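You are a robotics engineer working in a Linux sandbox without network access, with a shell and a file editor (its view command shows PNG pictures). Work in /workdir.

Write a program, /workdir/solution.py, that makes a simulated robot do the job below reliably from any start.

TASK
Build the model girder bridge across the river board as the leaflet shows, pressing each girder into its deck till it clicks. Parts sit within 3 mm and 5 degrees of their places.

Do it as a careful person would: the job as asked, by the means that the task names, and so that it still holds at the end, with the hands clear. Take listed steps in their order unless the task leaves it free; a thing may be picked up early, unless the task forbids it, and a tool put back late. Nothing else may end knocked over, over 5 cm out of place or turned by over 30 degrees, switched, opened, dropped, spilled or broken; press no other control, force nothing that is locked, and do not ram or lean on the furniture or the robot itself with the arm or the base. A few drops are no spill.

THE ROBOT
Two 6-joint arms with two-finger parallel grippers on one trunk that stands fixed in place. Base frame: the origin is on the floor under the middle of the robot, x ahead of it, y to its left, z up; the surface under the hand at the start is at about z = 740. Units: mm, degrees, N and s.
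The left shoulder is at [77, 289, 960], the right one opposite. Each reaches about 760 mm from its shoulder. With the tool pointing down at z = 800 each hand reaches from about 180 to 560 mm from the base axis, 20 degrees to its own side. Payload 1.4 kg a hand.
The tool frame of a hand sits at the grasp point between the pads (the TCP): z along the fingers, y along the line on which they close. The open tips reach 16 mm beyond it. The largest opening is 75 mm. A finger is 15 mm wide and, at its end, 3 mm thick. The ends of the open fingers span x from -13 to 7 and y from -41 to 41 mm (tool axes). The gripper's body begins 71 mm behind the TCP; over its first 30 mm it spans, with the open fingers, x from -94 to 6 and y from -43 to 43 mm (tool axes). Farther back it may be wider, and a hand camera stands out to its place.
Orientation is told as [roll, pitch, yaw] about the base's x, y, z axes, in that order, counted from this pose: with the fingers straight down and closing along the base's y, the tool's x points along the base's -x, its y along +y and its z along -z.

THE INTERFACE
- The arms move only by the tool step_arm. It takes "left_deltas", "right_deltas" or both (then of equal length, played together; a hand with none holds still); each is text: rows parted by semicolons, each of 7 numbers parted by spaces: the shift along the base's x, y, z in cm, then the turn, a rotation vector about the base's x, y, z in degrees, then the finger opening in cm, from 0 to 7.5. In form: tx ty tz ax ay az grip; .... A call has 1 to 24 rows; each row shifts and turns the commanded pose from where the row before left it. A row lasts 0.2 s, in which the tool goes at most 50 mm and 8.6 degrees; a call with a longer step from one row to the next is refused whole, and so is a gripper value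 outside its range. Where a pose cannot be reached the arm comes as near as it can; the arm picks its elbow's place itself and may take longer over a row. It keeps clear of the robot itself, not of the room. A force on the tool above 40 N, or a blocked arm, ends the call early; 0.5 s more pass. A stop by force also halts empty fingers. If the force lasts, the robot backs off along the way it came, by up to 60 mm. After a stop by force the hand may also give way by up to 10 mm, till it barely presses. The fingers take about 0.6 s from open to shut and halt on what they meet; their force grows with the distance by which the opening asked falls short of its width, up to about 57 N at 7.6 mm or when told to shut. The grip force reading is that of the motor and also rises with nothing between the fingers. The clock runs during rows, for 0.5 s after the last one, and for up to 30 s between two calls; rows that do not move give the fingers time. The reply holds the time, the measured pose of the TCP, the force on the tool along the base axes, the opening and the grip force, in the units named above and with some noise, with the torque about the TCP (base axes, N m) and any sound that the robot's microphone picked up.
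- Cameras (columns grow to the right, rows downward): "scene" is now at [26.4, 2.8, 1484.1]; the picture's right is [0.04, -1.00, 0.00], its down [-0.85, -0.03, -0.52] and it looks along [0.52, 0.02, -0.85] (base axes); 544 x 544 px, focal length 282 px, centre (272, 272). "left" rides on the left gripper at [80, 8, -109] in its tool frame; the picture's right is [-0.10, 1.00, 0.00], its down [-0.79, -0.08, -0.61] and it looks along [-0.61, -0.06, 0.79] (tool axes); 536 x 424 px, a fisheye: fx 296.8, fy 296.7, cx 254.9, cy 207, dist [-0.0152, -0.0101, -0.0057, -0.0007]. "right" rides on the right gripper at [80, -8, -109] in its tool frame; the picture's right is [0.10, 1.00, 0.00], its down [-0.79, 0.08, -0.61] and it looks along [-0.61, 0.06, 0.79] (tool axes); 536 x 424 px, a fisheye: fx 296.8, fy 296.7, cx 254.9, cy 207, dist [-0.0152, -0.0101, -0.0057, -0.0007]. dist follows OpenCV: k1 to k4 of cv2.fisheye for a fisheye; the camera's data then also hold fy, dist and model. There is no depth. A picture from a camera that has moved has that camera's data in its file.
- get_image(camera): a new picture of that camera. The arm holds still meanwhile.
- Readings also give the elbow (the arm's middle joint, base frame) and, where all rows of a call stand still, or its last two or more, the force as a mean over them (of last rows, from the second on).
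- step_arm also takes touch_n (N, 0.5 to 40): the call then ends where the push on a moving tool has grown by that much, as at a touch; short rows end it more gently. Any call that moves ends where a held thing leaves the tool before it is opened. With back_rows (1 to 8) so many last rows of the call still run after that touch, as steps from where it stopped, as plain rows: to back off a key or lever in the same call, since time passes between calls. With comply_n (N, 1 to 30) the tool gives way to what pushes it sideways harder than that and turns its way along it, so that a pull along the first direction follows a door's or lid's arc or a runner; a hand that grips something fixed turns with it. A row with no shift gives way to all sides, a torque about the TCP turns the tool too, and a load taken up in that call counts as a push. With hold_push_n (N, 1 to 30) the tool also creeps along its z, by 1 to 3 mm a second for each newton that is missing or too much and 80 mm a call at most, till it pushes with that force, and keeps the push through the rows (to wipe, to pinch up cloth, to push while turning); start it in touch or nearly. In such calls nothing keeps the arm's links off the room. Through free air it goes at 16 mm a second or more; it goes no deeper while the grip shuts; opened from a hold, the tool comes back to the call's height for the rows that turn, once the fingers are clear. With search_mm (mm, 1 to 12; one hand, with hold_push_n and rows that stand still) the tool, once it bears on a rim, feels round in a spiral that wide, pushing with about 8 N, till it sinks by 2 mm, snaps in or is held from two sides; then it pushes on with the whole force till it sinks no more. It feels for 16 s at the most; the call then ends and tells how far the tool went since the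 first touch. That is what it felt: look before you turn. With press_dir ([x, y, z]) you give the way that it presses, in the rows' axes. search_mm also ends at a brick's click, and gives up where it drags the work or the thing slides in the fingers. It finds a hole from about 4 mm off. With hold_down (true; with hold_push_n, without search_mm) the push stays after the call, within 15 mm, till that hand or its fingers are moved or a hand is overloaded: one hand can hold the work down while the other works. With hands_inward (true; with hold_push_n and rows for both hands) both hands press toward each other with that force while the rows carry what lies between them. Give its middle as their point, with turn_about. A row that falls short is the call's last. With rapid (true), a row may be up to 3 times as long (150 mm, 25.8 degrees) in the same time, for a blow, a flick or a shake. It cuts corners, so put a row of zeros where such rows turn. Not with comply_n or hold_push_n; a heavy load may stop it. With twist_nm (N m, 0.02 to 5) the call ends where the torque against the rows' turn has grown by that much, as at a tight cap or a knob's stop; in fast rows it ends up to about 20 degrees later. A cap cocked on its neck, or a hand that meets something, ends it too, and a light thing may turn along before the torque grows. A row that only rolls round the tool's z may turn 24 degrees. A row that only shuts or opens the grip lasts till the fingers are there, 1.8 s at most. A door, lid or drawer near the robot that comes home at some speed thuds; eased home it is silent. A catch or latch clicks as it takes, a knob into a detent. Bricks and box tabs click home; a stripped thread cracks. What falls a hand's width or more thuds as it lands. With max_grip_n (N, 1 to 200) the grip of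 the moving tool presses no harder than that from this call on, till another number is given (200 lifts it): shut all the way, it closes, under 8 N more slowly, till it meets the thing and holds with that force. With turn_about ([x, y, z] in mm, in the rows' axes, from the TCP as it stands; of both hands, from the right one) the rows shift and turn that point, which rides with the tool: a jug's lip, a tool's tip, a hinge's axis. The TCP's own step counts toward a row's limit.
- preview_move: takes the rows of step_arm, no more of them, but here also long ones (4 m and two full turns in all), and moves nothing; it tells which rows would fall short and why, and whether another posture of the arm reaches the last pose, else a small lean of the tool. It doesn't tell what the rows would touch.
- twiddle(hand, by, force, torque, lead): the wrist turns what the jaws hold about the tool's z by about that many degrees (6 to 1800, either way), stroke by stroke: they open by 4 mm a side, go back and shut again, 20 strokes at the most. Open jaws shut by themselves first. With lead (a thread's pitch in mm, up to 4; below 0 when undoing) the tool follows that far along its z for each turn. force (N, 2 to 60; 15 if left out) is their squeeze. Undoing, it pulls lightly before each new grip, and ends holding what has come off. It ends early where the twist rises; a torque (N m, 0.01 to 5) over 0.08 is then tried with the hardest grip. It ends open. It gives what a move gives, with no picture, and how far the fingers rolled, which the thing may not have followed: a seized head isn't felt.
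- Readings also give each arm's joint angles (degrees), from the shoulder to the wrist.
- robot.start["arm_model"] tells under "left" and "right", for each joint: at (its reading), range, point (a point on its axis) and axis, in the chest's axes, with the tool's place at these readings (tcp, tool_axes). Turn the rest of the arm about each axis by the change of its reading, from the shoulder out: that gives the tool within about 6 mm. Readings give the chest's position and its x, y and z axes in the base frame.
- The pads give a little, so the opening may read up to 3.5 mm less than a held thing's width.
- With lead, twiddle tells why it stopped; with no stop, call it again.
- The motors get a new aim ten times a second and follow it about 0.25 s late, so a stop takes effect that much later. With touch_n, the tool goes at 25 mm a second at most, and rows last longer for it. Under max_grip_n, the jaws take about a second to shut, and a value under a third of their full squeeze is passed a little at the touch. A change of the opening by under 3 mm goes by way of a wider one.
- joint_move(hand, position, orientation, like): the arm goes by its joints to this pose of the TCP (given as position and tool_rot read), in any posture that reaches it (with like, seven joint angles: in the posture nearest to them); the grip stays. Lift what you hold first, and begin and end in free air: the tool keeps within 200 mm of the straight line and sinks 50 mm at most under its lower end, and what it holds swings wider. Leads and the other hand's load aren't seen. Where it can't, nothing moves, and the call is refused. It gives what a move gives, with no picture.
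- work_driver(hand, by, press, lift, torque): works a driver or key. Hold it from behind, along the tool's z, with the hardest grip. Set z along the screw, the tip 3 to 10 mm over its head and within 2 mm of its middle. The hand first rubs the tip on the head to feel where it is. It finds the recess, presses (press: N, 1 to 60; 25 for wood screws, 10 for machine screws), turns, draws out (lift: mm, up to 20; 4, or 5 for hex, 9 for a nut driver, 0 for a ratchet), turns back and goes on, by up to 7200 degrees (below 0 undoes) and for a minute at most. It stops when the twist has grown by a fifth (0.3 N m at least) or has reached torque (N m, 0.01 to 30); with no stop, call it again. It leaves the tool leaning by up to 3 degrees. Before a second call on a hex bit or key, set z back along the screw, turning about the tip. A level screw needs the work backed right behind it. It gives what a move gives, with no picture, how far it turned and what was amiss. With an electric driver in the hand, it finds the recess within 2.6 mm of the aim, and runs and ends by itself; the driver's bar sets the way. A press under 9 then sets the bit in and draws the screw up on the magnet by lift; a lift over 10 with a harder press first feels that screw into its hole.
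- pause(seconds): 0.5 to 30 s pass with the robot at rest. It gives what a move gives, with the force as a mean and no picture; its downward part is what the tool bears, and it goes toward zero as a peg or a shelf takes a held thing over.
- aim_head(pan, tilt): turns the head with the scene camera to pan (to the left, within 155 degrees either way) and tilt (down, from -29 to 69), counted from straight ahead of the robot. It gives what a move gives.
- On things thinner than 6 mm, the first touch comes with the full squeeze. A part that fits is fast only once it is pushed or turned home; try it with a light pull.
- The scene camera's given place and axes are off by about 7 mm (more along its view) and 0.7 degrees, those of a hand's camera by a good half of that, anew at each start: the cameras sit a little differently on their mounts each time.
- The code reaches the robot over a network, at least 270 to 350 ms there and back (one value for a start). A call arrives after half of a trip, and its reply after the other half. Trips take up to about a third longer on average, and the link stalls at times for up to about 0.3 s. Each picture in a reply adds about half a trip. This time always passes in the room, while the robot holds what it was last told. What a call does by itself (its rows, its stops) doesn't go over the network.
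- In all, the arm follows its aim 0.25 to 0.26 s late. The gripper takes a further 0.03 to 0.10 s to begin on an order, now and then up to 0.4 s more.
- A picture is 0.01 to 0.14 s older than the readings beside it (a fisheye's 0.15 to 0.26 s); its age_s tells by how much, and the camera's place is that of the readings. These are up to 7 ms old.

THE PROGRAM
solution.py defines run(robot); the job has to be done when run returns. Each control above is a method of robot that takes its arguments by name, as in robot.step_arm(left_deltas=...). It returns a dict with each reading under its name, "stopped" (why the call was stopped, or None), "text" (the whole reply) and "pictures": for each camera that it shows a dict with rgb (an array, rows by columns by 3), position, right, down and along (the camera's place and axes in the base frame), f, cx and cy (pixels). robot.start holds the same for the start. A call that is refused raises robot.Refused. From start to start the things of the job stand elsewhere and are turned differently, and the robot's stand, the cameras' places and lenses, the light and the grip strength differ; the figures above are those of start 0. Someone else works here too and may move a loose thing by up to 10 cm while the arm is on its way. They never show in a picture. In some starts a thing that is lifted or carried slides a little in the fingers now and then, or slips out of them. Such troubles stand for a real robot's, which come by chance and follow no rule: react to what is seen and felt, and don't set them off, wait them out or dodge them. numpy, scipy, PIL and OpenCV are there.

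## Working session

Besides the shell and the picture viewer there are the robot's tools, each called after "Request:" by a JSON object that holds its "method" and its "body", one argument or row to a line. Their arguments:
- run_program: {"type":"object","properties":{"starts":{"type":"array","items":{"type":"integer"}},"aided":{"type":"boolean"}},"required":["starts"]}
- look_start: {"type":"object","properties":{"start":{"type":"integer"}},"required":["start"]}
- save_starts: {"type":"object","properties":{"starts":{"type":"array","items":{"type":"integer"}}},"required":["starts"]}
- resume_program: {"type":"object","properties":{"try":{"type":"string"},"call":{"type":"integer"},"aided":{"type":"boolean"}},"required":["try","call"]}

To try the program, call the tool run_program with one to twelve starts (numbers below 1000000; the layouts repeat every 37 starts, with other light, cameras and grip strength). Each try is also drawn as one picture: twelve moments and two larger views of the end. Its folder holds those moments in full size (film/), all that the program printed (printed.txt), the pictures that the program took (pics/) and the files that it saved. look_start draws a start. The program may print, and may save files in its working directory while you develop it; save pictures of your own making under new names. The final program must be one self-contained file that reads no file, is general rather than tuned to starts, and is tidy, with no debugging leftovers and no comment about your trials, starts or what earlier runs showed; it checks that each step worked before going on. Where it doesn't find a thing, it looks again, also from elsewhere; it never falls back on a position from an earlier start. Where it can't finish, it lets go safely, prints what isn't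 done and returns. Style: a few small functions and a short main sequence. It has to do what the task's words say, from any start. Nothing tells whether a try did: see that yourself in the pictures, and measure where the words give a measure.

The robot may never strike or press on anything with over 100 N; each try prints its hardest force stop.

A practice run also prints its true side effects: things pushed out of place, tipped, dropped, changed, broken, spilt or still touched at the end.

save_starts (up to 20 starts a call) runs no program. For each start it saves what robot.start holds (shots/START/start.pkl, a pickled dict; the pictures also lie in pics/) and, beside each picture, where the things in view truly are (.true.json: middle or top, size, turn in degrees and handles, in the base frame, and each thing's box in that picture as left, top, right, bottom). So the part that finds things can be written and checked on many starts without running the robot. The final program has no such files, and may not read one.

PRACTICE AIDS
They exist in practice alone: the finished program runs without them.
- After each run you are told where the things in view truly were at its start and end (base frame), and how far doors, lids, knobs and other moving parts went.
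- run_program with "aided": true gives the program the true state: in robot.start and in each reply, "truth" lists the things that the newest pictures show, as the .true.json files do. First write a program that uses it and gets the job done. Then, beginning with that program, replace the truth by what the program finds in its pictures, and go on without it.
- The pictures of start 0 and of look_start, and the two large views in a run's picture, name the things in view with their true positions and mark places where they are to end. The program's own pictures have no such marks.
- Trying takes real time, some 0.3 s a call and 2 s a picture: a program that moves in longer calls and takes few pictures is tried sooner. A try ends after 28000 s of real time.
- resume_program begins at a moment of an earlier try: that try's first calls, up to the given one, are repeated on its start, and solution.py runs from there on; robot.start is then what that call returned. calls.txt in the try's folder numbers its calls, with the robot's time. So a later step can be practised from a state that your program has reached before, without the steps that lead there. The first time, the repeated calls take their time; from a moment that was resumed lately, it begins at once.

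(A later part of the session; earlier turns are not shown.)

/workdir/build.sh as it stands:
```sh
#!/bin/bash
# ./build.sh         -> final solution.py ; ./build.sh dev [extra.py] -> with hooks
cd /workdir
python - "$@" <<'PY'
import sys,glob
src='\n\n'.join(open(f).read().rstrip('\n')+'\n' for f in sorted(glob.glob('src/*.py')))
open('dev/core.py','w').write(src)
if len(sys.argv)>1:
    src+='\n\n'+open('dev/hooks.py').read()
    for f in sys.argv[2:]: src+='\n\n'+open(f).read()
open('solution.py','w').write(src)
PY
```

```bash
cd /workdir && ls && ls runs | tail -15 && wc -l src/*.py && cp -r src dev/src_029 && ./build.sh dev && tail -5 solution.py
```

```text
build.sh
crop.py
dev
pics
runs
shots
solution.py
src
start0
v
027_start5
027_start8
027_start9
028_start0
028_start12
028_start13
028_start2
028_start21
028_start25
028_start28
028_start30
028_start36
028_start4
028_start7
028_start9
   85 src/10_geometry.py
  221 src/20_shapes.py
  134 src/30_pictures.py
  139 src/40_filter.py
  260 src/50_arms.py
  132 src/60_site.py
  197 src/65_seeing.py
   44 src/70_plan.py
  229 src/80_skills.py
   64 src/85_boards.py
   79 src/87_mishaps.py
   85 src/90_job.py
 1669 total
_withdraw=withdraw
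def withdraw(site):
    import sys
    if sys.exc_info()[0] is None: _withdraw(site)
    _print('troubles',D.troubles,'seated',sum(p.seated for ps in site.parts.values() for p in ps))
```

Request:
{"method": "run_program", "body": {
  "starts": [6,11,14,15,16,18,19,20,22,23,27,29],
  "aided": true
}}

```text
start 6: the program ran to its end; ended at 1203 s after 566 calls; force stops 0; side effects: none; picture: runs/029_start6/film.png
truly, at the start (base frame, mm): river board middle [570.0, 80.0, 755.0], turned -90.0 degrees; stone abutment middle [507.0, 456.0, 779.0], turned 88.0 degrees; stone abutment middle [676.0, 568.0, 773.0], turned -76.0 degrees; pointed pier footing middle [359.0, 538.0, 754.0], turned -99.0 degrees; stone pier middle [385.0, 376.0, 768.0], turned 175.0 degrees; top bracing middle [342.0, 5.0, 757.0], turned -90.0 degrees; top bracing middle [342.0, 155.0, 757.0], turned -90.0 degrees; bridge deck middle [428.0, -28.0, 760.0], turned -90.0 degrees; bridge deck middle [428.0, 188.0, 760.0], turned -90.0 degrees; lattice girder middle [453.0, -330.0, 787.0], turned -71.0 degrees; lattice girder middle [501.0, -314.0, 787.0], turned -71.0 degrees; lattice girder middle [548.0, -298.0, 787.0], turned -71.0 degrees; lattice girder middle [596.0, -282.0, 787.0], turned -71.0 degrees; deck board middle [385.0, 80.0, 746.0], turned -90.0 degrees; masonry board middle [495.0, 414.0, 743.0], turned -93.0 degrees; girder board middle [524.0, -306.0, 750.0], turned -71.0 degrees
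truly, at the end (base frame, mm): river board middle [534.0, 80.0, 755.0], turned -90.0 degrees; stone abutment middle [533.0, 262.0, 793.0], turned 90.0 degrees; stone abutment middle [535.0, -103.0, 793.0], turned -90.0 degrees; pointed pier footing middle [534.0, 79.0, 774.0], turned -90.0 degrees; stone pier middle [535.0, 79.0, 802.0], turned 90.0 degrees; top bracing middle [320.0, 5.0, 757.0], turned -90.0 degrees; top bracing middle [321.0, 156.0, 757.0], turned -90.0 degrees; bridge deck middle [535.0, -13.0, 823.0], turned -90.0 degrees; bridge deck middle [652.0, 180.0, 747.0], turned -98.0 degrees; lattice girder middle [453.0, -330.0, 787.0], turned -71.0 degrees; lattice girder middle [501.0, -314.0, 787.0], turned -71.0 degrees; lattice girder middle [548.0, -298.0, 787.0], turned -71.0 degrees; lattice girder middle [596.0, -282.0, 787.0], turned -71.0 degrees; deck board middle [361.0, 80.0, 746.0], turned -90.0 degrees; girder board middle [524.0, -306.0, 750.0], turned -71.0 degrees; masonry board middle [495.0, 414.0, 743.0], turned -93.0 degrees
troubles 3 seated 5
ENDED Abort('not found')
calls 566 t 1202.7 cpu 294

start 11: the program ran to its end; ended at 1494 s after 756 calls; force stops 0; side effects: none; picture: runs/029_start11/film.png
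truly, at the start (base frame, mm): river board middle [594.0, 17.0, 755.0], turned -91.0 degrees; stone abutment middle [658.0, 436.0, 773.0], turned -4.0 degrees; stone abutment middle [505.0, 315.0, 779.0], turned 17.0 degrees; pointed pier footing middle [514.0, 503.0, 754.0], turned 95.0 degrees; stone pier middle [684.0, 329.0, 762.0], turned 47.0 degrees; top bracing middle [341.0, -49.0, 757.0], turned -88.0 degrees; top bracing middle [336.0, 101.0, 757.0], turned -88.0 degrees; bridge deck middle [429.0, -79.0, 760.0], turned -88.0 degrees; bridge deck middle [421.0, 137.0, 760.0], turned -88.0 degrees; lattice girder middle [442.0, -335.0, 787.0], turned -100.0 degrees; lattice girder middle [491.0, -344.0, 787.0], turned -100.0 degrees; lattice girder middle [540.0, -353.0, 787.0], turned -100.0 degrees; lattice girder middle [589.0, -362.0, 787.0], turned -100.0 degrees; masonry board middle [495.0, 370.0, 743.0], turned -90.0 degrees; girder board middle [515.0, -349.0, 750.0], turned -100.0 degrees
truly, at the end (base frame, mm): river board middle [569.0, 17.0, 755.0], turned -88.0 degrees; stone abutment middle [564.0, 199.0, 793.0], turned 92.0 degrees; stone abutment middle [574.0, -164.0, 793.0], turned -89.0 degrees; pointed pier footing middle [569.0, 17.0, 774.0], turned 92.0 degrees; stone pier middle [568.0, 17.0, 802.0], turned 92.0 degrees; top bracing middle [571.0, -74.0, 896.0], turned -88.0 degrees; top bracing middle [565.0, 108.0, 896.0], turned -89.0 degrees; bridge deck middle [571.0, -75.0, 823.0], turned -88.0 degrees; bridge deck middle [566.0, 109.0, 823.0], turned -89.0 degrees; lattice girder middle [594.0, -74.0, 859.0], turned -88.0 degrees; lattice girder middle [589.0, 109.0, 859.0], turned -89.0 degrees; lattice girder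 middle [542.0, 108.0, 859.0], turned -88.0 degrees; lattice girder middle [547.0, -75.0, 859.0], turned -88.0 degrees; girder board middle [475.0, -348.0, 750.0], turned -101.0 degrees; masonry board middle [495.0, 370.0, 743.0], turned -90.0 degrees
troubles 0 seated 12
calls 756 t 1493.5 cpu 319

start 14: the program ran to its end; ended at 1338 s after 684 calls; force stops 0; side effects: none; picture: runs/029_start14/film.png
truly, at the start (base frame, mm): river board middle [583.0, -14.0, 755.0], turned -94.0 degrees; stone abutment middle [324.0, 379.0, 773.0], turned -165.0 degrees; stone abutment middle [664.0, 290.0, 773.0], turned -147.0 degrees; pointed pier footing middle [436.0, 319.0, 760.0], turned 32.0 degrees; stone pier middle [567.0, 482.0, 762.0], turned -57.0 degrees; top bracing middle [350.0, -98.0, 757.0], turned -89.0 degrees; top bracing middle [347.0, 52.0, 757.0], turned -89.0 degrees; bridge deck middle [436.0, -130.0, 760.0], turned -89.0 degrees; bridge deck middle [432.0, 86.0, 760.0], turned -89.0 degrees; lattice girder middle [442.0, -397.0, 787.0], turned -79.0 degrees; lattice girder middle [491.0, -388.0, 787.0], turned -79.0 degrees; lattice girder middle [540.0, -379.0, 787.0], turned -79.0 degrees; lattice girder middle [589.0, -369.0, 787.0], turned -79.0 degrees; deck board middle [391.0, -22.0, 746.0], turned -89.0 degrees; masonry board middle [488.0, 335.0, 743.0], turned -91.0 degrees; girder board middle [516.0, -383.0, 750.0], turned -79.0 degrees
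truly, at the end (base frame, mm): river board middle [546.0, -15.0, 755.0], turned -92.0 degrees; stone abutment middle [541.0, -197.0, 793.0], turned -92.0 degrees; stone abutment middle [551.0, 167.0, 793.0], turned 88.0 degrees; pointed pier footing middle [546.0, -15.0, 774.0], turned 88.0 degrees; stone pier middle [546.0, -15.0, 802.0], turned -91.0 degrees; top bracing middle [545.0, -106.0, 896.0], turned -92.0 degrees; top bracing middle [549.0, 76.0, 896.0], turned -92.0 degrees; bridge deck middle [544.0, -106.0, 823.0], turned -91.0 degrees; bridge deck middle [549.0, 77.0, 823.0], turned 88.0 degrees; lattice girder middle [572.0, 76.0, 859.0], turned 89.0 degrees; lattice girder middle [567.0, -107.0, 859.0], turned 89.0 degrees; lattice girder middle [525.0, 77.0, 859.0], turned 88.0 degrees; lattice girder middle [520.0, -106.0, 859.0], turned 88.0 degrees; girder board middle [481.0, -384.0, 750.0], turned -79.0 degrees; masonry board middle [488.0, 335.0, 743.0], turned -91.0 degrees
troubles 0 seated 12
calls 684 t 1338.2 cpu 296

start 15: the program ran to its end; ended at 1139 s after 547 calls; force stops 0; side effects: none; picture: runs/029_start15/film.png
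truly, at the start (base frame, mm): river board middle [483.0, 79.0, 755.0], turned -86.0 degrees; stone abutment middle [467.0, 418.0, 779.0], turned -111.0 degrees; stone abutment middle [552.0, 580.0, 773.0], turned -150.0 degrees; pointed pier footing middle [293.0, 331.0, 759.0], turned 97.0 degrees; stone pier middle [218.0, 471.0, 762.0], turned -150.0 degrees; top bracing middle [242.0, 5.0, 757.0], turned -90.0 degrees; top bracing middle [242.0, 155.0, 757.0], turned -90.0 degrees; bridge deck middle [328.0, -28.0, 760.0], turned -90.0 degrees; bridge deck middle [328.0, 188.0, 760.0], turned -90.0 degrees; lattice girder middle [338.0, -304.0, 787.0], turned -106.0 degrees; lattice girder middle [386.0, -318.0, 787.0], turned -106.0 degrees; lattice girder middle [434.0, -332.0, 787.0], turned -106.0 degrees; lattice girder middle [482.0, -345.0, 787.0], turned -106.0 degrees; deck board middle [285.0, 80.0, 746.0], turned -90.0 degrees; masonry board middle [395.0, 420.0, 743.0], turned -90.0 degrees; girder board middle [410.0, -325.0, 750.0], turned -106.0 degrees
truly, at the end (base frame, mm): river board middle [483.0, 79.0, 755.0], turned -86.0 degrees; stone abutment middle [497.0, -103.0, 793.0], turned -86.0 degrees; stone abutment middle [469.0, 260.0, 793.0], turned 94.0 degrees; pointed pier footing middle [483.0, 79.0, 774.0], turned 94.0 degrees; stone pier middle [483.0, 78.0, 802.0], turned 94.0 degrees; top bracing middle [491.0, -13.0, 896.0], turned -85.0 degrees; top bracing middle [477.0, 170.0, 896.0], turned 94.0 degrees; bridge deck middle [490.0, -13.0, 823.0], turned -85.0 degrees; bridge deck middle [476.0, 170.0, 823.0], turned -86.0 degrees; lattice girder middle [500.0, 171.0, 859.0], turned -86.0 degrees; lattice girder middle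 [453.0, 168.0, 859.0], turned -86.0 degrees; lattice girder middle [467.0, -15.0, 859.0], turned -85.0 degrees; lattice girder middle [514.0, -11.0, 859.0], turned -85.0 degrees; masonry board middle [395.0, 420.0, 743.0], turned -90.0 degrees; girder board middle [410.0, -325.0, 750.0], turned -106.0 degrees; deck board middle [285.0, 80.0, 746.0], turned -90.0 degrees
troubles 0 seated 12
calls 547 t 1138.7 cpu 276

start 16: the program ran to its end; ended at 1370 s after 677 calls; force stops 0; side effects: none; picture: runs/029_start16/film.png
truly, at the start (base frame, mm): river board middle [584.0, -23.0, 755.0], turned -91.0 degrees; stone abutment middle [677.0, 277.0, 773.0], turned 84.0 degrees; stone abutment middle [539.0, 442.0, 777.0], turned 179.0 degrees; pointed pier footing middle [371.0, 456.0, 754.0], turned -97.0 degrees; stone pier middle [419.0, 259.0, 768.0], turned -151.0 degrees; top bracing middle [342.0, -95.0, 757.0], turned -90.0 degrees; top bracing middle [342.0, 55.0, 757.0], turned -90.0 degrees; bridge deck middle [306.0, -287.0, 751.0], turned 94.0 degrees; bridge deck middle [428.0, 88.0, 760.0], turned -90.0 degrees; lattice girder middle [445.0, -379.0, 787.0], turned -105.0 degrees; lattice girder middle [493.0, -393.0, 787.0], turned -105.0 degrees; lattice girder middle [541.0, -406.0, 787.0], turned -105.0 degrees; lattice girder middle [589.0, -419.0, 787.0], turned -105.0 degrees; deck board middle [385.0, -20.0, 746.0], turned -90.0 degrees; masonry board middle [483.0, 333.0, 743.0], turned -87.0 degrees; girder board middle [517.0, -399.0, 750.0], turned -105.0 degrees
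truly, at the end (base frame, mm): river board middle [547.0, -24.0, 755.0], turned -91.0 degrees; stone abutment middle [550.0, 158.0, 793.0], turned 89.0 degrees; stone abutment middle [545.0, -206.0, 793.0], turned -91.0 degrees; pointed pier footing middle [548.0, -24.0, 774.0], turned -91.0 degrees; stone pier middle [548.0, -24.0, 802.0], turned -91.0 degrees; top bracing middle [547.0, -116.0, 896.0], turned -92.0 degrees; top bracing middle [550.0, 67.0, 896.0], turned 90.0 degrees; bridge deck middle [547.0, -116.0, 823.0], turned -92.0 degrees; bridge deck middle [550.0, 68.0, 823.0], turned -90.0 degrees; lattice girder middle [570.0, -117.0, 859.0], turned -92.0 degrees; lattice girder middle [573.0, 68.0, 859.0], turned -90.0 degrees; lattice girder middle [526.0, 68.0, 859.0], turned -90.0 degrees; lattice girder middle [523.0, -116.0, 859.0], turned -92.0 degrees; girder board middle [479.0, -400.0, 750.0], turned -105.0 degrees; masonry board middle [483.0, 333.0, 743.0], turned -87.0 degrees
troubles 0 seated 12
calls 677 t 1369.3 cpu 288

start 18: the program ran to its end; ended at 1171 s after 539 calls; force stops 0; side effects: none; picture: runs/029_start18/film.png
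truly, at the start (base frame, mm): river board middle [488.0, -24.0, 755.0], turned -90.0 degrees; stone abutment middle [452.0, 248.0, 779.0], turned 91.0 degrees; stone abutment middle [523.0, 480.0, 773.0], turned 140.0 degrees; pointed pier footing middle [275.0, 410.0, 754.0], turned 113.0 degrees; stone pier middle [494.0, 368.0, 768.0], turned -107.0 degrees; top bracing middle [264.0, -98.0, 757.0], turned -86.0 degrees; top bracing middle [255.0, 52.0, 757.0], turned -86.0 degrees; bridge deck middle [352.0, -126.0, 760.0], turned -86.0 degrees; bridge deck middle [339.0, 90.0, 760.0], turned -86.0 degrees; lattice girder middle [347.0, -399.0, 787.0], turned -85.0 degrees; lattice girder middle [397.0, -395.0, 787.0], turned -85.0 degrees; lattice girder middle [447.0, -391.0, 787.0], turned -85.0 degrees; lattice girder middle [497.0, -387.0, 787.0], turned -85.0 degrees; masonry board middle [389.0, 308.0, 743.0], turned -87.0 degrees; deck board middle [303.0, -21.0, 746.0], turned -86.0 degrees; girder board middle [422.0, -393.0, 750.0], turned -85.0 degrees
truly, at the end (base frame, mm): river board middle [488.0, -24.0, 755.0], turned -90.0 degrees; stone abutment middle [489.0, 157.0, 793.0], turned 90.0 degrees; stone abutment middle [487.0, -207.0, 793.0], turned -90.0 degrees; pointed pier footing middle [488.0, -24.0, 774.0], turned 90.0 degrees; stone pier middle [489.0, -25.0, 802.0], turned -90.0 degrees; top bracing middle [489.0, 68.0, 896.0], turned -90.0 degrees; top bracing middle [488.0, -118.0, 896.0], turned -91.0 degrees; bridge deck middle [488.0, -117.0, 823.0], turned -90.0 degrees; bridge deck middle [489.0, 67.0, 823.0], turned -90.0 degrees; lattice girder middle [511.0, -117.0, 859.0], turned 90.0 degrees; lattice girder middle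 [513.0, 67.0, 859.0], turned 90.0 degrees; lattice girder middle [466.0, 67.0, 859.0], turned 90.0 degrees; lattice girder middle [464.0, -117.0, 859.0], turned 89.0 degrees; girder board middle [422.0, -393.0, 750.0], turned -85.0 degrees; masonry board middle [389.0, 308.0, 743.0], turned -87.0 degrees
troubles 1 seated 12
calls 539 t 1171.2 cpu 275

start 19: the program ran to its end; ended at 1354 s after 683 calls; force stops 0; side effects: none; picture: runs/029_start19/film.png
truly, at the start (base frame, mm): river board middle [589.0, -78.0, 755.0], turned -90.0 degrees; stone abutment middle [578.0, 284.0, 779.0], turned -48.0 degrees; stone abutment middle [494.0, 235.0, 779.0], turned -180.0 degrees; pointed pier footing middle [593.0, 419.0, 754.0], turned -47.0 degrees; stone pier middle [381.0, 189.0, 768.0], turned 65.0 degrees; top bracing middle [344.0, -151.0, 757.0], turned -85.0 degrees; top bracing middle [331.0, -2.0, 757.0], turned -85.0 degrees; bridge deck middle [450.0, -190.0, 760.0], turned 94.0 degrees; bridge deck middle [414.0, 39.0, 760.0], turned -85.0 degrees; lattice girder middle [452.0, -431.0, 787.0], turned -86.0 degrees; lattice girder middle [501.0, -427.0, 787.0], turned -86.0 degrees; lattice girder middle [551.0, -424.0, 787.0], turned -86.0 degrees; lattice girder middle [601.0, -421.0, 787.0], turned -86.0 degrees; deck board middle [381.0, -73.0, 746.0], turned -85.0 degrees; masonry board middle [495.0, 255.0, 743.0], turned -90.0 degrees; girder board middle [526.0, -426.0, 750.0], turned -86.0 degrees
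truly, at the end (base frame, mm): river board middle [562.0, -77.0, 755.0], turned -89.0 degrees; stone abutment middle [565.0, -259.0, 793.0], turned -89.0 degrees; stone abutment middle [558.0, 105.0, 793.0], turned 91.0 degrees; pointed pier footing middle [561.0, -77.0, 774.0], turned -89.0 degrees; stone pier middle [561.0, -77.0, 802.0], turned 92.0 degrees; top bracing middle [559.0, 14.0, 896.0], turned -89.0 degrees; top bracing middle [563.0, -169.0, 896.0], turned -89.0 degrees; bridge deck middle [559.0, 14.0, 823.0], turned 91.0 degrees; bridge deck middle [563.0, -169.0, 823.0], turned -89.0 degrees; lattice girder middle [582.0, 14.0, 859.0], turned 91.0 degrees; lattice girder middle [586.0, -169.0, 859.0], turned 91.0 degrees; lattice girder middle [535.0, 14.0, 859.0], turned 91.0 degrees; lattice girder middle [539.0, -170.0, 859.0], turned 91.0 degrees; girder board middle [507.0, -438.0, 750.0], turned -85.0 degrees; masonry board middle [495.0, 255.0, 743.0], turned -90.0 degrees; deck board middle [372.0, -72.0, 746.0], turned -88.0 degrees
troubles 0 seated 12
calls 683 t 1353.9 cpu 305

start 20: the program ran to its end; ended at 1335 s after 685 calls; force stops 0; side effects: none; picture: runs/029_start20/film.png
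truly, at the start (base frame, mm): river board middle [587.0, 40.0, 755.0], turned -88.0 degrees; stone abutment middle [661.0, 412.0, 773.0], turned -164.0 degrees; stone abutment middle [563.0, 468.0, 777.0], turned -27.0 degrees; pointed pier footing middle [463.0, 391.0, 760.0], turned -24.0 degrees; stone pier middle [361.0, 334.0, 767.0], turned -104.0 degrees; top bracing middle [342.0, -45.0, 757.0], turned -90.0 degrees; top bracing middle [342.0, 105.0, 757.0], turned -90.0 degrees; bridge deck middle [428.0, -78.0, 760.0], turned -90.0 degrees; bridge deck middle [428.0, 138.0, 760.0], turned -90.0 degrees; lattice girder middle [444.0, -358.0, 787.0], turned -100.0 degrees; lattice girder middle [493.0, -367.0, 787.0], turned -100.0 degrees; lattice girder middle [542.0, -375.0, 787.0], turned -100.0 degrees; lattice girder middle [592.0, -383.0, 787.0], turned -100.0 degrees; deck board middle [385.0, 30.0, 746.0], turned -90.0 degrees; girder board middle [518.0, -371.0, 750.0], turned -100.0 degrees; masonry board middle [495.0, 370.0, 743.0], turned -90.0 degrees
truly, at the end (base frame, mm): river board middle [549.0, 40.0, 755.0], turned -87.0 degrees; stone abutment middle [541.0, 222.0, 793.0], turned 92.0 degrees; stone abutment middle [558.0, -142.0, 793.0], turned -87.0 degrees; pointed pier footing middle [550.0, 40.0, 774.0], turned -87.0 degrees; stone pier middle [550.0, 40.0, 802.0], turned -88.0 degrees; top bracing middle [554.0, -52.0, 896.0], turned -88.0 degrees; top bracing middle [546.0, 131.0, 896.0], turned -87.0 degrees; bridge deck middle [554.0, -51.0, 823.0], turned -87.0 degrees; bridge deck middle [546.0, 132.0, 823.0], turned -87.0 degrees; lattice girder middle [577.0, -50.0, 859.0], turned -87.0 degrees; lattice girder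 middle [570.0, 133.0, 859.0], turned -87.0 degrees; lattice girder middle [530.0, -52.0, 859.0], turned 93.0 degrees; lattice girder middle [523.0, 131.0, 859.0], turned 93.0 degrees; girder board middle [474.0, -373.0, 750.0], turned -99.0 degrees; masonry board middle [495.0, 370.0, 743.0], turned -90.0 degrees
troubles 0 seated 12
calls 685 t 1334.4 cpu 286

start 22: the program ran to its end; ended at 1114 s after 525 calls; force stops 0; side effects: none; picture: runs/029_start22/film.png
truly, at the start (base frame, mm): river board middle [530.0, 75.0, 755.0], turned -89.0 degrees; stone abutment middle [517.0, 373.0, 779.0], turned -90.0 degrees; stone abutment middle [337.0, 451.0, 779.0], turned 8.0 degrees; pointed pier footing middle [414.0, 391.0, 760.0], turned -177.0 degrees; stone pier middle [377.0, 568.0, 762.0], turned -150.0 degrees; top bracing middle [290.0, 1.0, 757.0], turned -89.0 degrees; top bracing middle [288.0, 151.0, 757.0], turned -89.0 degrees; bridge deck middle [381.0, -55.0, 760.0], turned -101.0 degrees; bridge deck middle [373.0, 186.0, 760.0], turned -89.0 degrees; lattice girder middle [386.0, -293.0, 787.0], turned -89.0 degrees; lattice girder middle [436.0, -292.0, 787.0], turned -89.0 degrees; lattice girder middle [486.0, -291.0, 787.0], turned -89.0 degrees; lattice girder middle [536.0, -290.0, 787.0], turned -89.0 degrees; deck board middle [332.0, 77.0, 746.0], turned -89.0 degrees; girder board middle [461.0, -291.0, 750.0], turned -89.0 degrees; masonry board middle [445.0, 420.0, 743.0], turned -90.0 degrees
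truly, at the end (base frame, mm): river board middle [530.0, 75.0, 755.0], turned -89.0 degrees; stone abutment middle [535.0, -107.0, 793.0], turned -88.0 degrees; stone abutment middle [527.0, 257.0, 793.0], turned 92.0 degrees; pointed pier footing middle [531.0, 75.0, 774.0], turned 91.0 degrees; stone pier middle [531.0, 74.0, 802.0], turned 91.0 degrees; top bracing middle [534.0, -18.0, 896.0], turned -89.0 degrees; top bracing middle [530.0, 166.0, 896.0], turned 92.0 degrees; bridge deck middle [534.0, -18.0, 823.0], turned -89.0 degrees; bridge deck middle [529.0, 166.0, 823.0], turned -88.0 degrees; lattice girder middle [553.0, 167.0, 859.0], turned -88.0 degrees; lattice girder middle [557.0, -17.0, 859.0], turned -89.0 degrees; lattice girder middle [506.0, 165.0, 859.0], turned -88.0 degrees; lattice girder middle [510.0, -18.0, 859.0], turned -89.0 degrees; masonry board middle [445.0, 420.0, 743.0], turned -90.0 degrees; girder board middle [462.0, -291.0, 750.0], turned -89.0 degrees; deck board middle [332.0, 77.0, 746.0], turned -89.0 degrees
troubles 0 seated 12
calls 525 t 1114.1 cpu 255

start 23: the program ran to its end; ended at 1186 s after 568 calls; force stops 0; side effects: none; picture: runs/029_start23/film.png
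truly, at the start (base frame, mm): river board middle [482.0, -33.0, 755.0], turned -89.0 degrees; stone abutment middle [385.0, 443.0, 776.0], turned 76.0 degrees; stone abutment middle [606.0, 403.0, 773.0], turned -171.0 degrees; pointed pier footing middle [375.0, 303.0, 760.0], turned -161.0 degrees; stone pier middle [259.0, 391.0, 766.0], turned 17.0 degrees; top bracing middle [242.0, -95.0, 757.0], turned -90.0 degrees; top bracing middle [242.0, 55.0, 757.0], turned -90.0 degrees; bridge deck middle [328.0, -128.0, 760.0], turned -90.0 degrees; bridge deck middle [328.0, 88.0, 760.0], turned -90.0 degrees; lattice girder middle [347.0, -387.0, 787.0], turned -91.0 degrees; lattice girder middle [397.0, -388.0, 787.0], turned -91.0 degrees; lattice girder middle [447.0, -389.0, 787.0], turned -91.0 degrees; lattice girder middle [497.0, -390.0, 787.0], turned -91.0 degrees; deck board middle [285.0, -20.0, 746.0], turned -90.0 degrees; girder board middle [422.0, -388.0, 750.0], turned -91.0 degrees; masonry board middle [398.0, 335.0, 743.0], turned -87.0 degrees
truly, at the end (base frame, mm): river board middle [482.0, -33.0, 755.0], turned -89.0 degrees; stone abutment middle [486.0, -215.0, 793.0], turned -89.0 degrees; stone abutment middle [478.0, 149.0, 793.0], turned 91.0 degrees; pointed pier footing middle [482.0, -33.0, 774.0], turned -89.0 degrees; stone pier middle [483.0, -33.0, 802.0], turned -89.0 degrees; top bracing middle [485.0, -125.0, 896.0], turned 91.0 degrees; top bracing middle [481.0, 59.0, 896.0], turned -88.0 degrees; bridge deck middle [481.0, 58.0, 823.0], turned -88.0 degrees; bridge deck middle [485.0, -125.0, 823.0], turned -89.0 degrees; lattice girder middle [508.0, -124.0, 859.0], turned 91.0 degrees; lattice girder middle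 [504.0, 59.0, 859.0], turned 92.0 degrees; lattice girder middle [457.0, 58.0, 859.0], turned 92.0 degrees; lattice girder middle [461.0, -125.0, 859.0], turned 91.0 degrees; girder board middle [422.0, -388.0, 750.0], turned -91.0 degrees; masonry board middle [398.0, 335.0, 743.0], turned -87.0 degrees
troubles 0 seated 12
calls 568 t 1185.8 cpu 287

start 27: the program ran to its end; ended at 1385 s after 681 calls; force stops 0; side effects: none; picture: runs/029_start27/film.png
truly, at the start (base frame, mm): river board middle [570.0, -72.0, 755.0], turned -91.0 degrees; stone abutment middle [515.0, 431.0, 773.0], turned -154.0 degrees; stone abutment middle [575.0, 278.0, 779.0], turned -54.0 degrees; pointed pier footing middle [477.0, 240.0, 760.0], turned 172.0 degrees; stone pier middle [401.0, 338.0, 768.0], turned 78.0 degrees; top bracing middle [343.0, -143.0, 757.0], turned -89.0 degrees; top bracing middle [339.0, 7.0, 757.0], turned -89.0 degrees; bridge deck middle [426.0, -211.0, 760.0], turned -93.0 degrees; bridge deck middle [303.0, 272.0, 747.0], turned 87.0 degrees; lattice girder middle [437.0, -450.0, 787.0], turned -87.0 degrees; lattice girder middle [487.0, -448.0, 787.0], turned -87.0 degrees; lattice girder middle [537.0, -445.0, 787.0], turned -87.0 degrees; lattice girder middle [587.0, -442.0, 787.0], turned -87.0 degrees; masonry board middle [495.0, 270.0, 743.0], turned -90.0 degrees; girder board middle [512.0, -446.0, 750.0], turned -87.0 degrees
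truly, at the end (base frame, mm): river board middle [539.0, -70.0, 755.0], turned -91.0 degrees; stone abutment middle [541.0, 112.0, 793.0], turned 89.0 degrees; stone abutment middle [538.0, -252.0, 793.0], turned -90.0 degrees; pointed pier footing middle [538.0, -70.0, 774.0], turned -90.0 degrees; stone pier middle [538.0, -70.0, 802.0], turned 90.0 degrees; top bracing middle [539.0, -162.0, 896.0], turned -91.0 degrees; top bracing middle [540.0, 22.0, 896.0], turned -91.0 degrees; bridge deck middle [538.0, -163.0, 823.0], turned 90.0 degrees; bridge deck middle [540.0, 22.0, 823.0], turned 89.0 degrees; lattice girder middle [564.0, 21.0, 859.0], turned 89.0 degrees; lattice girder middle [517.0, 22.0, 859.0], turned 89.0 degrees; lattice girder middle [562.0, -163.0, 859.0], turned 90.0 degrees; lattice girder middle [515.0, -163.0, 859.0], turned 90.0 degrees; girder board middle [481.0, -444.0, 750.0], turned -87.0 degrees; masonry board middle [495.0, 270.0, 743.0], turned -90.0 degrees
troubles 0 seated 12
calls 681 t 1385.0 cpu 307

start 29: the program ran to its end; ended at 1550 s after 799 calls; force stops 0; side effects: none; picture: runs/029_start29/film.png
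truly, at the start (base frame, mm): river board middle [600.0, -6.0, 755.0], turned -90.0 degrees; stone abutment middle [576.0, 318.0, 779.0], turned 8.0 degrees; stone abutment middle [617.0, 418.0, 777.0], turned -60.0 degrees; pointed pier footing middle [341.0, 346.0, 758.0], turned 128.0 degrees; stone pier middle [657.0, 278.0, 762.0], turned -27.0 degrees; top bracing middle [342.0, -95.0, 757.0], turned -90.0 degrees; top bracing middle [342.0, 55.0, 757.0], turned -90.0 degrees; bridge deck middle [355.0, -270.0, 752.0], turned -97.0 degrees; bridge deck middle [432.0, 114.0, 760.0], turned 77.0 degrees; lattice girder middle [454.0, -400.0, 787.0], turned -85.0 degrees; lattice girder middle [504.0, -395.0, 787.0], turned -85.0 degrees; lattice girder middle [554.0, -391.0, 787.0], turned -85.0 degrees; lattice girder middle [603.0, -386.0, 787.0], turned -85.0 degrees; deck board middle [385.0, -20.0, 746.0], turned -90.0 degrees; masonry board middle [495.0, 320.0, 743.0], turned -90.0 degrees; girder board middle [529.0, -393.0, 750.0], turned -85.0 degrees
truly, at the end (base frame, mm): river board middle [570.0, -7.0, 755.0], turned -91.0 degrees; stone abutment middle [571.0, 175.0, 793.0], turned 89.0 degrees; stone abutment middle [567.0, -188.0, 793.0], turned -91.0 degrees; pointed pier footing middle [569.0, -6.0, 774.0], turned 89.0 degrees; stone pier middle [569.0, -6.0, 802.0], turned -91.0 degrees; top bracing middle [567.0, -97.0, 896.0], turned -90.0 degrees; top bracing middle [569.0, 85.0, 896.0], turned -91.0 degrees; bridge deck middle [567.0, -98.0, 823.0], turned 90.0 degrees; bridge deck middle [569.0, 85.0, 823.0], turned 90.0 degrees; lattice girder middle [593.0, 85.0, 859.0], turned 90.0 degrees; lattice girder middle [591.0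, -98.0, 859.0], turned 90.0 degrees; lattice girder middle [546.0, 86.0, 859.0], turned 89.0 degrees; lattice girder middle [544.0, -98.0, 859.0], turned 90.0 degrees; girder board middle [508.0, -393.0, 750.0], turned -84.0 degrees; masonry board middle [495.0, 320.0, 743.0], turned -90.0 degrees
troubles 0 seated 12
calls 799 t 1549.4 cpu 342
```

```bash
cd /workdir && ls runs/029_start6 && grep -n 'STOP\|TEXT\|Trying\|LOST\|built\|Stopped\|settle.*False' runs/029_start6/log.txt | cut -c1-160; cat runs/029_start6/printed.txt | tail -20; for s in 11 14 15 16 18 19 20 22 23 27 29; do echo == $s; grep -n 'STOP\|TEXT\|Trying\|LOST\|Stopped\|settle.*False' runs/029_start$s/log.txt | cut -c1-110; done
```

```text
calls.txt
film
film.png
log.txt
o004.jpg
o007.jpg
o010.jpg
o013.jpg
o016.jpg
o021.jpg
o024.jpg
o027.jpg
o030.jpg
o034.jpg
o037.jpg
o039.jpg
o041.jpg
o045.jpg
o047.jpg
o049.jpg
o051.jpg
o053.jpg
o055.jpg
o057.jpg
o059.jpg
o061.jpg
o063.jpg
o065.jpg
o067.jpg
o069.jpg
o071.jpg
o073.jpg
o075.jpg
o079.jpg
o087.jpg
o090.jpg
o093.jpg
o098.jpg
o101.jpg
o106.jpg
o111.jpg
o114.jpg
o117.jpg
o120.jpg
o123.jpg
o126.jpg
o129.jpg
o132.jpg
o135.jpg
o138.jpg
o141.jpg
o144.jpg
o147.jpg
o149.jpg
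o153.jpg
o157.jpg
o159.jpg
o164.jpg
o169.jpg
o173.jpg
o175.jpg
o177.jpg
o181.jpg
o184.jpg
o186.jpg
o191.jpg
o196.jpg
o199.jpg
o201.jpg
o203.jpg
o207.jpg
o210.jpg
o212.jpg
o217.jpg
o222.jpg
o225.jpg
o228.jpg
o230.jpg
o234.jpg
o237.jpg
o239.jpg
o244.jpg
o249.jpg
o255.jpg
o257.jpg
o259.jpg
o263.jpg
o268.jpg
o270.jpg
o271.jpg
o276.jpg
o281.jpg
o288.jpg
o290.jpg
o292.jpg
o296.jpg
o310.jpg
o313.jpg
o316.jpg
o319.jpg
o322.jpg
o325.jpg
o328.jpg
o331.jpg
o334.jpg
o337.jpg
o340.jpg
o343.jpg
o346.jpg
o349.jpg
o352.jpg
o355.jpg
o358.jpg
o363.jpg
o368.jpg
o373.jpg
o379.jpg
o382.jpg
o385.jpg
o388.jpg
o391.jpg
o394.jpg
o397.jpg
o400.jpg
o403.jpg
o409.jpg
o412.jpg
o417.jpg
o423.jpg
o429.jpg
o432.jpg
o435.jpg
o438.jpg
o441.jpg
o446.jpg
o449.jpg
o454.jpg
o459.jpg
o462.jpg
o467.jpg
o470.jpg
o473.jpg
o476.jpg
o479.jpg
o482.jpg
o485.jpg
o488.jpg
o491.jpg
o494.jpg
o497.jpg
o503.jpg
o506.jpg
o511.jpg
o517.jpg
o523.jpg
o527.jpg
o530.jpg
o533.jpg
o536.jpg
o541.jpg
o544.jpg
o549.jpg
o555.jpg
o558.jpg
o563.jpg
o566.jpg
pics
printed.txt
solution.py
start.pkl
steps.pkl
views.pkl
255:   STOP 298 stopped in row 8 (left hand): the held thing left the tool; the commanded pose is now the measured one
256:Trying again: the left arm was stopped in row 8 (left hand): the held thing left the tool; the commanded pose is now the measured one.
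324:Trying again: the deck is not where it was.
411:   LOST ['deck']
412:Trying again: no deck was found.
499:   LOST ['deck']
troubles 3 seated 5
ENDED Abort('not found')
calls 566 t 1202.7 cpu 294
== 11
314:   settle 0 False [-1.1 1.5]
373:   settle 0 False [-0.7 0]
388:   settle 1 False [-0.7 0]
403:   TEXT 451 ['heard: snap']
440:   settle 0 False [-0.7 -0.4]
455:   TEXT 494 ['heard: snap']
522:   TEXT 577 ['heard: snap']
559:   TEXT 615 ['heard: snap']
== 14
363:   TEXT 427 ['heard: snap']
400:   TEXT 466 ['heard: snap']
453:   TEXT 528 ['heard: snap']
490:   settle 0 False [0.7 0.5]
505:   TEXT 572 ['heard: snap']
574:   settle 0 False [0.3 -0.3]
== 15
256:   settle 0 False [0.2 0.6]
303:   TEXT 327 ['heard: snap']
340:   TEXT 363 ['heard: snap']
377:   TEXT 396 ['heard: snap']
414:   settle 0 False [-0.7 0.8]
429:   TEXT 437 ['heard: snap']
499:   settle 0 False [0.5 -1.2]
== 16
298:   settle 0 False [-0.9 1.5]
357:   TEXT 420 ['heard: snap']
394:   TEXT 455 ['heard: snap']
459:   TEXT 540 ['heard: snap']
496:   TEXT 575 ['heard: snap']
== 18
151:Trying again: the footing is not where it was.
300:   TEXT 330 ['heard: snap']
337:   TEXT 363 ['heard: snap']
374:   TEXT 397 ['heard: snap']
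411:   settle 0 False [0.4 -1.2]
426:   TEXT 441 ['heard: snap']
== 19
286:   settle 0 False [-0.9 -1.5]
333:   TEXT 390 ['heard: snap']
370:   TEXT 424 ['heard: snap']
426:   TEXT 487 ['heard: snap']
463:   settle 0 False [1 -0.1]
478:   TEXT 530 ['heard: snap']
== 20
347:   TEXT 399 ['heard: snap']
396:   TEXT 454 ['heard: snap']
452:   TEXT 521 ['heard: snap']
501:   TEXT 582 ['heard: snap']
== 22
259:   TEXT 288 ['heard: snap']
296:   TEXT 321 ['heard: snap']
345:   settle 0 False [-0.1 0.1]
360:   settle 1 False [-0.1 0.1]
375:   TEXT 392 ['heard: snap']
412:   TEXT 424 ['heard: snap']
== 23
331:   TEXT 357 ['heard: snap']
368:   TEXT 390 ['heard: snap']
405:   TEXT 423 ['heard: snap']
442:   TEXT 458 ['heard: snap']
512:   settle 0 False [0.4 1.5]
== 27
214:   settle 0 False [1.5 -0.9]
345:   settle 0 False [1.3 -0.7]
360:   TEXT 411 ['heard: snap']
397:   TEXT 445 ['heard: snap']
451:   settle 0 False [-0.8 -0.6]
466:   settle 1 False [-0.8 -0.6]
481:   settle 2 False [0.3 -0.7]
496:   settle 3 False [0.3 -0.7]
511:   TEXT 545 ['heard: snap']
548:   TEXT 581 ['heard: snap']
== 29
384:   TEXT 458 ['heard: snap']
421:   TEXT 494 ['heard: snap']
476:   settle 0 False [0.3 -0.7]
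491:   settle 1 False [0.3 -0.7]
506:   TEXT 580 ['heard: snap']
543:   settle 0 False [0.4 -1]
558:   settle 1 False [0.4 -1]
573:   TEXT 633 ['heard: snap']
642:   settle 0 False [0.1 -0.3]
```

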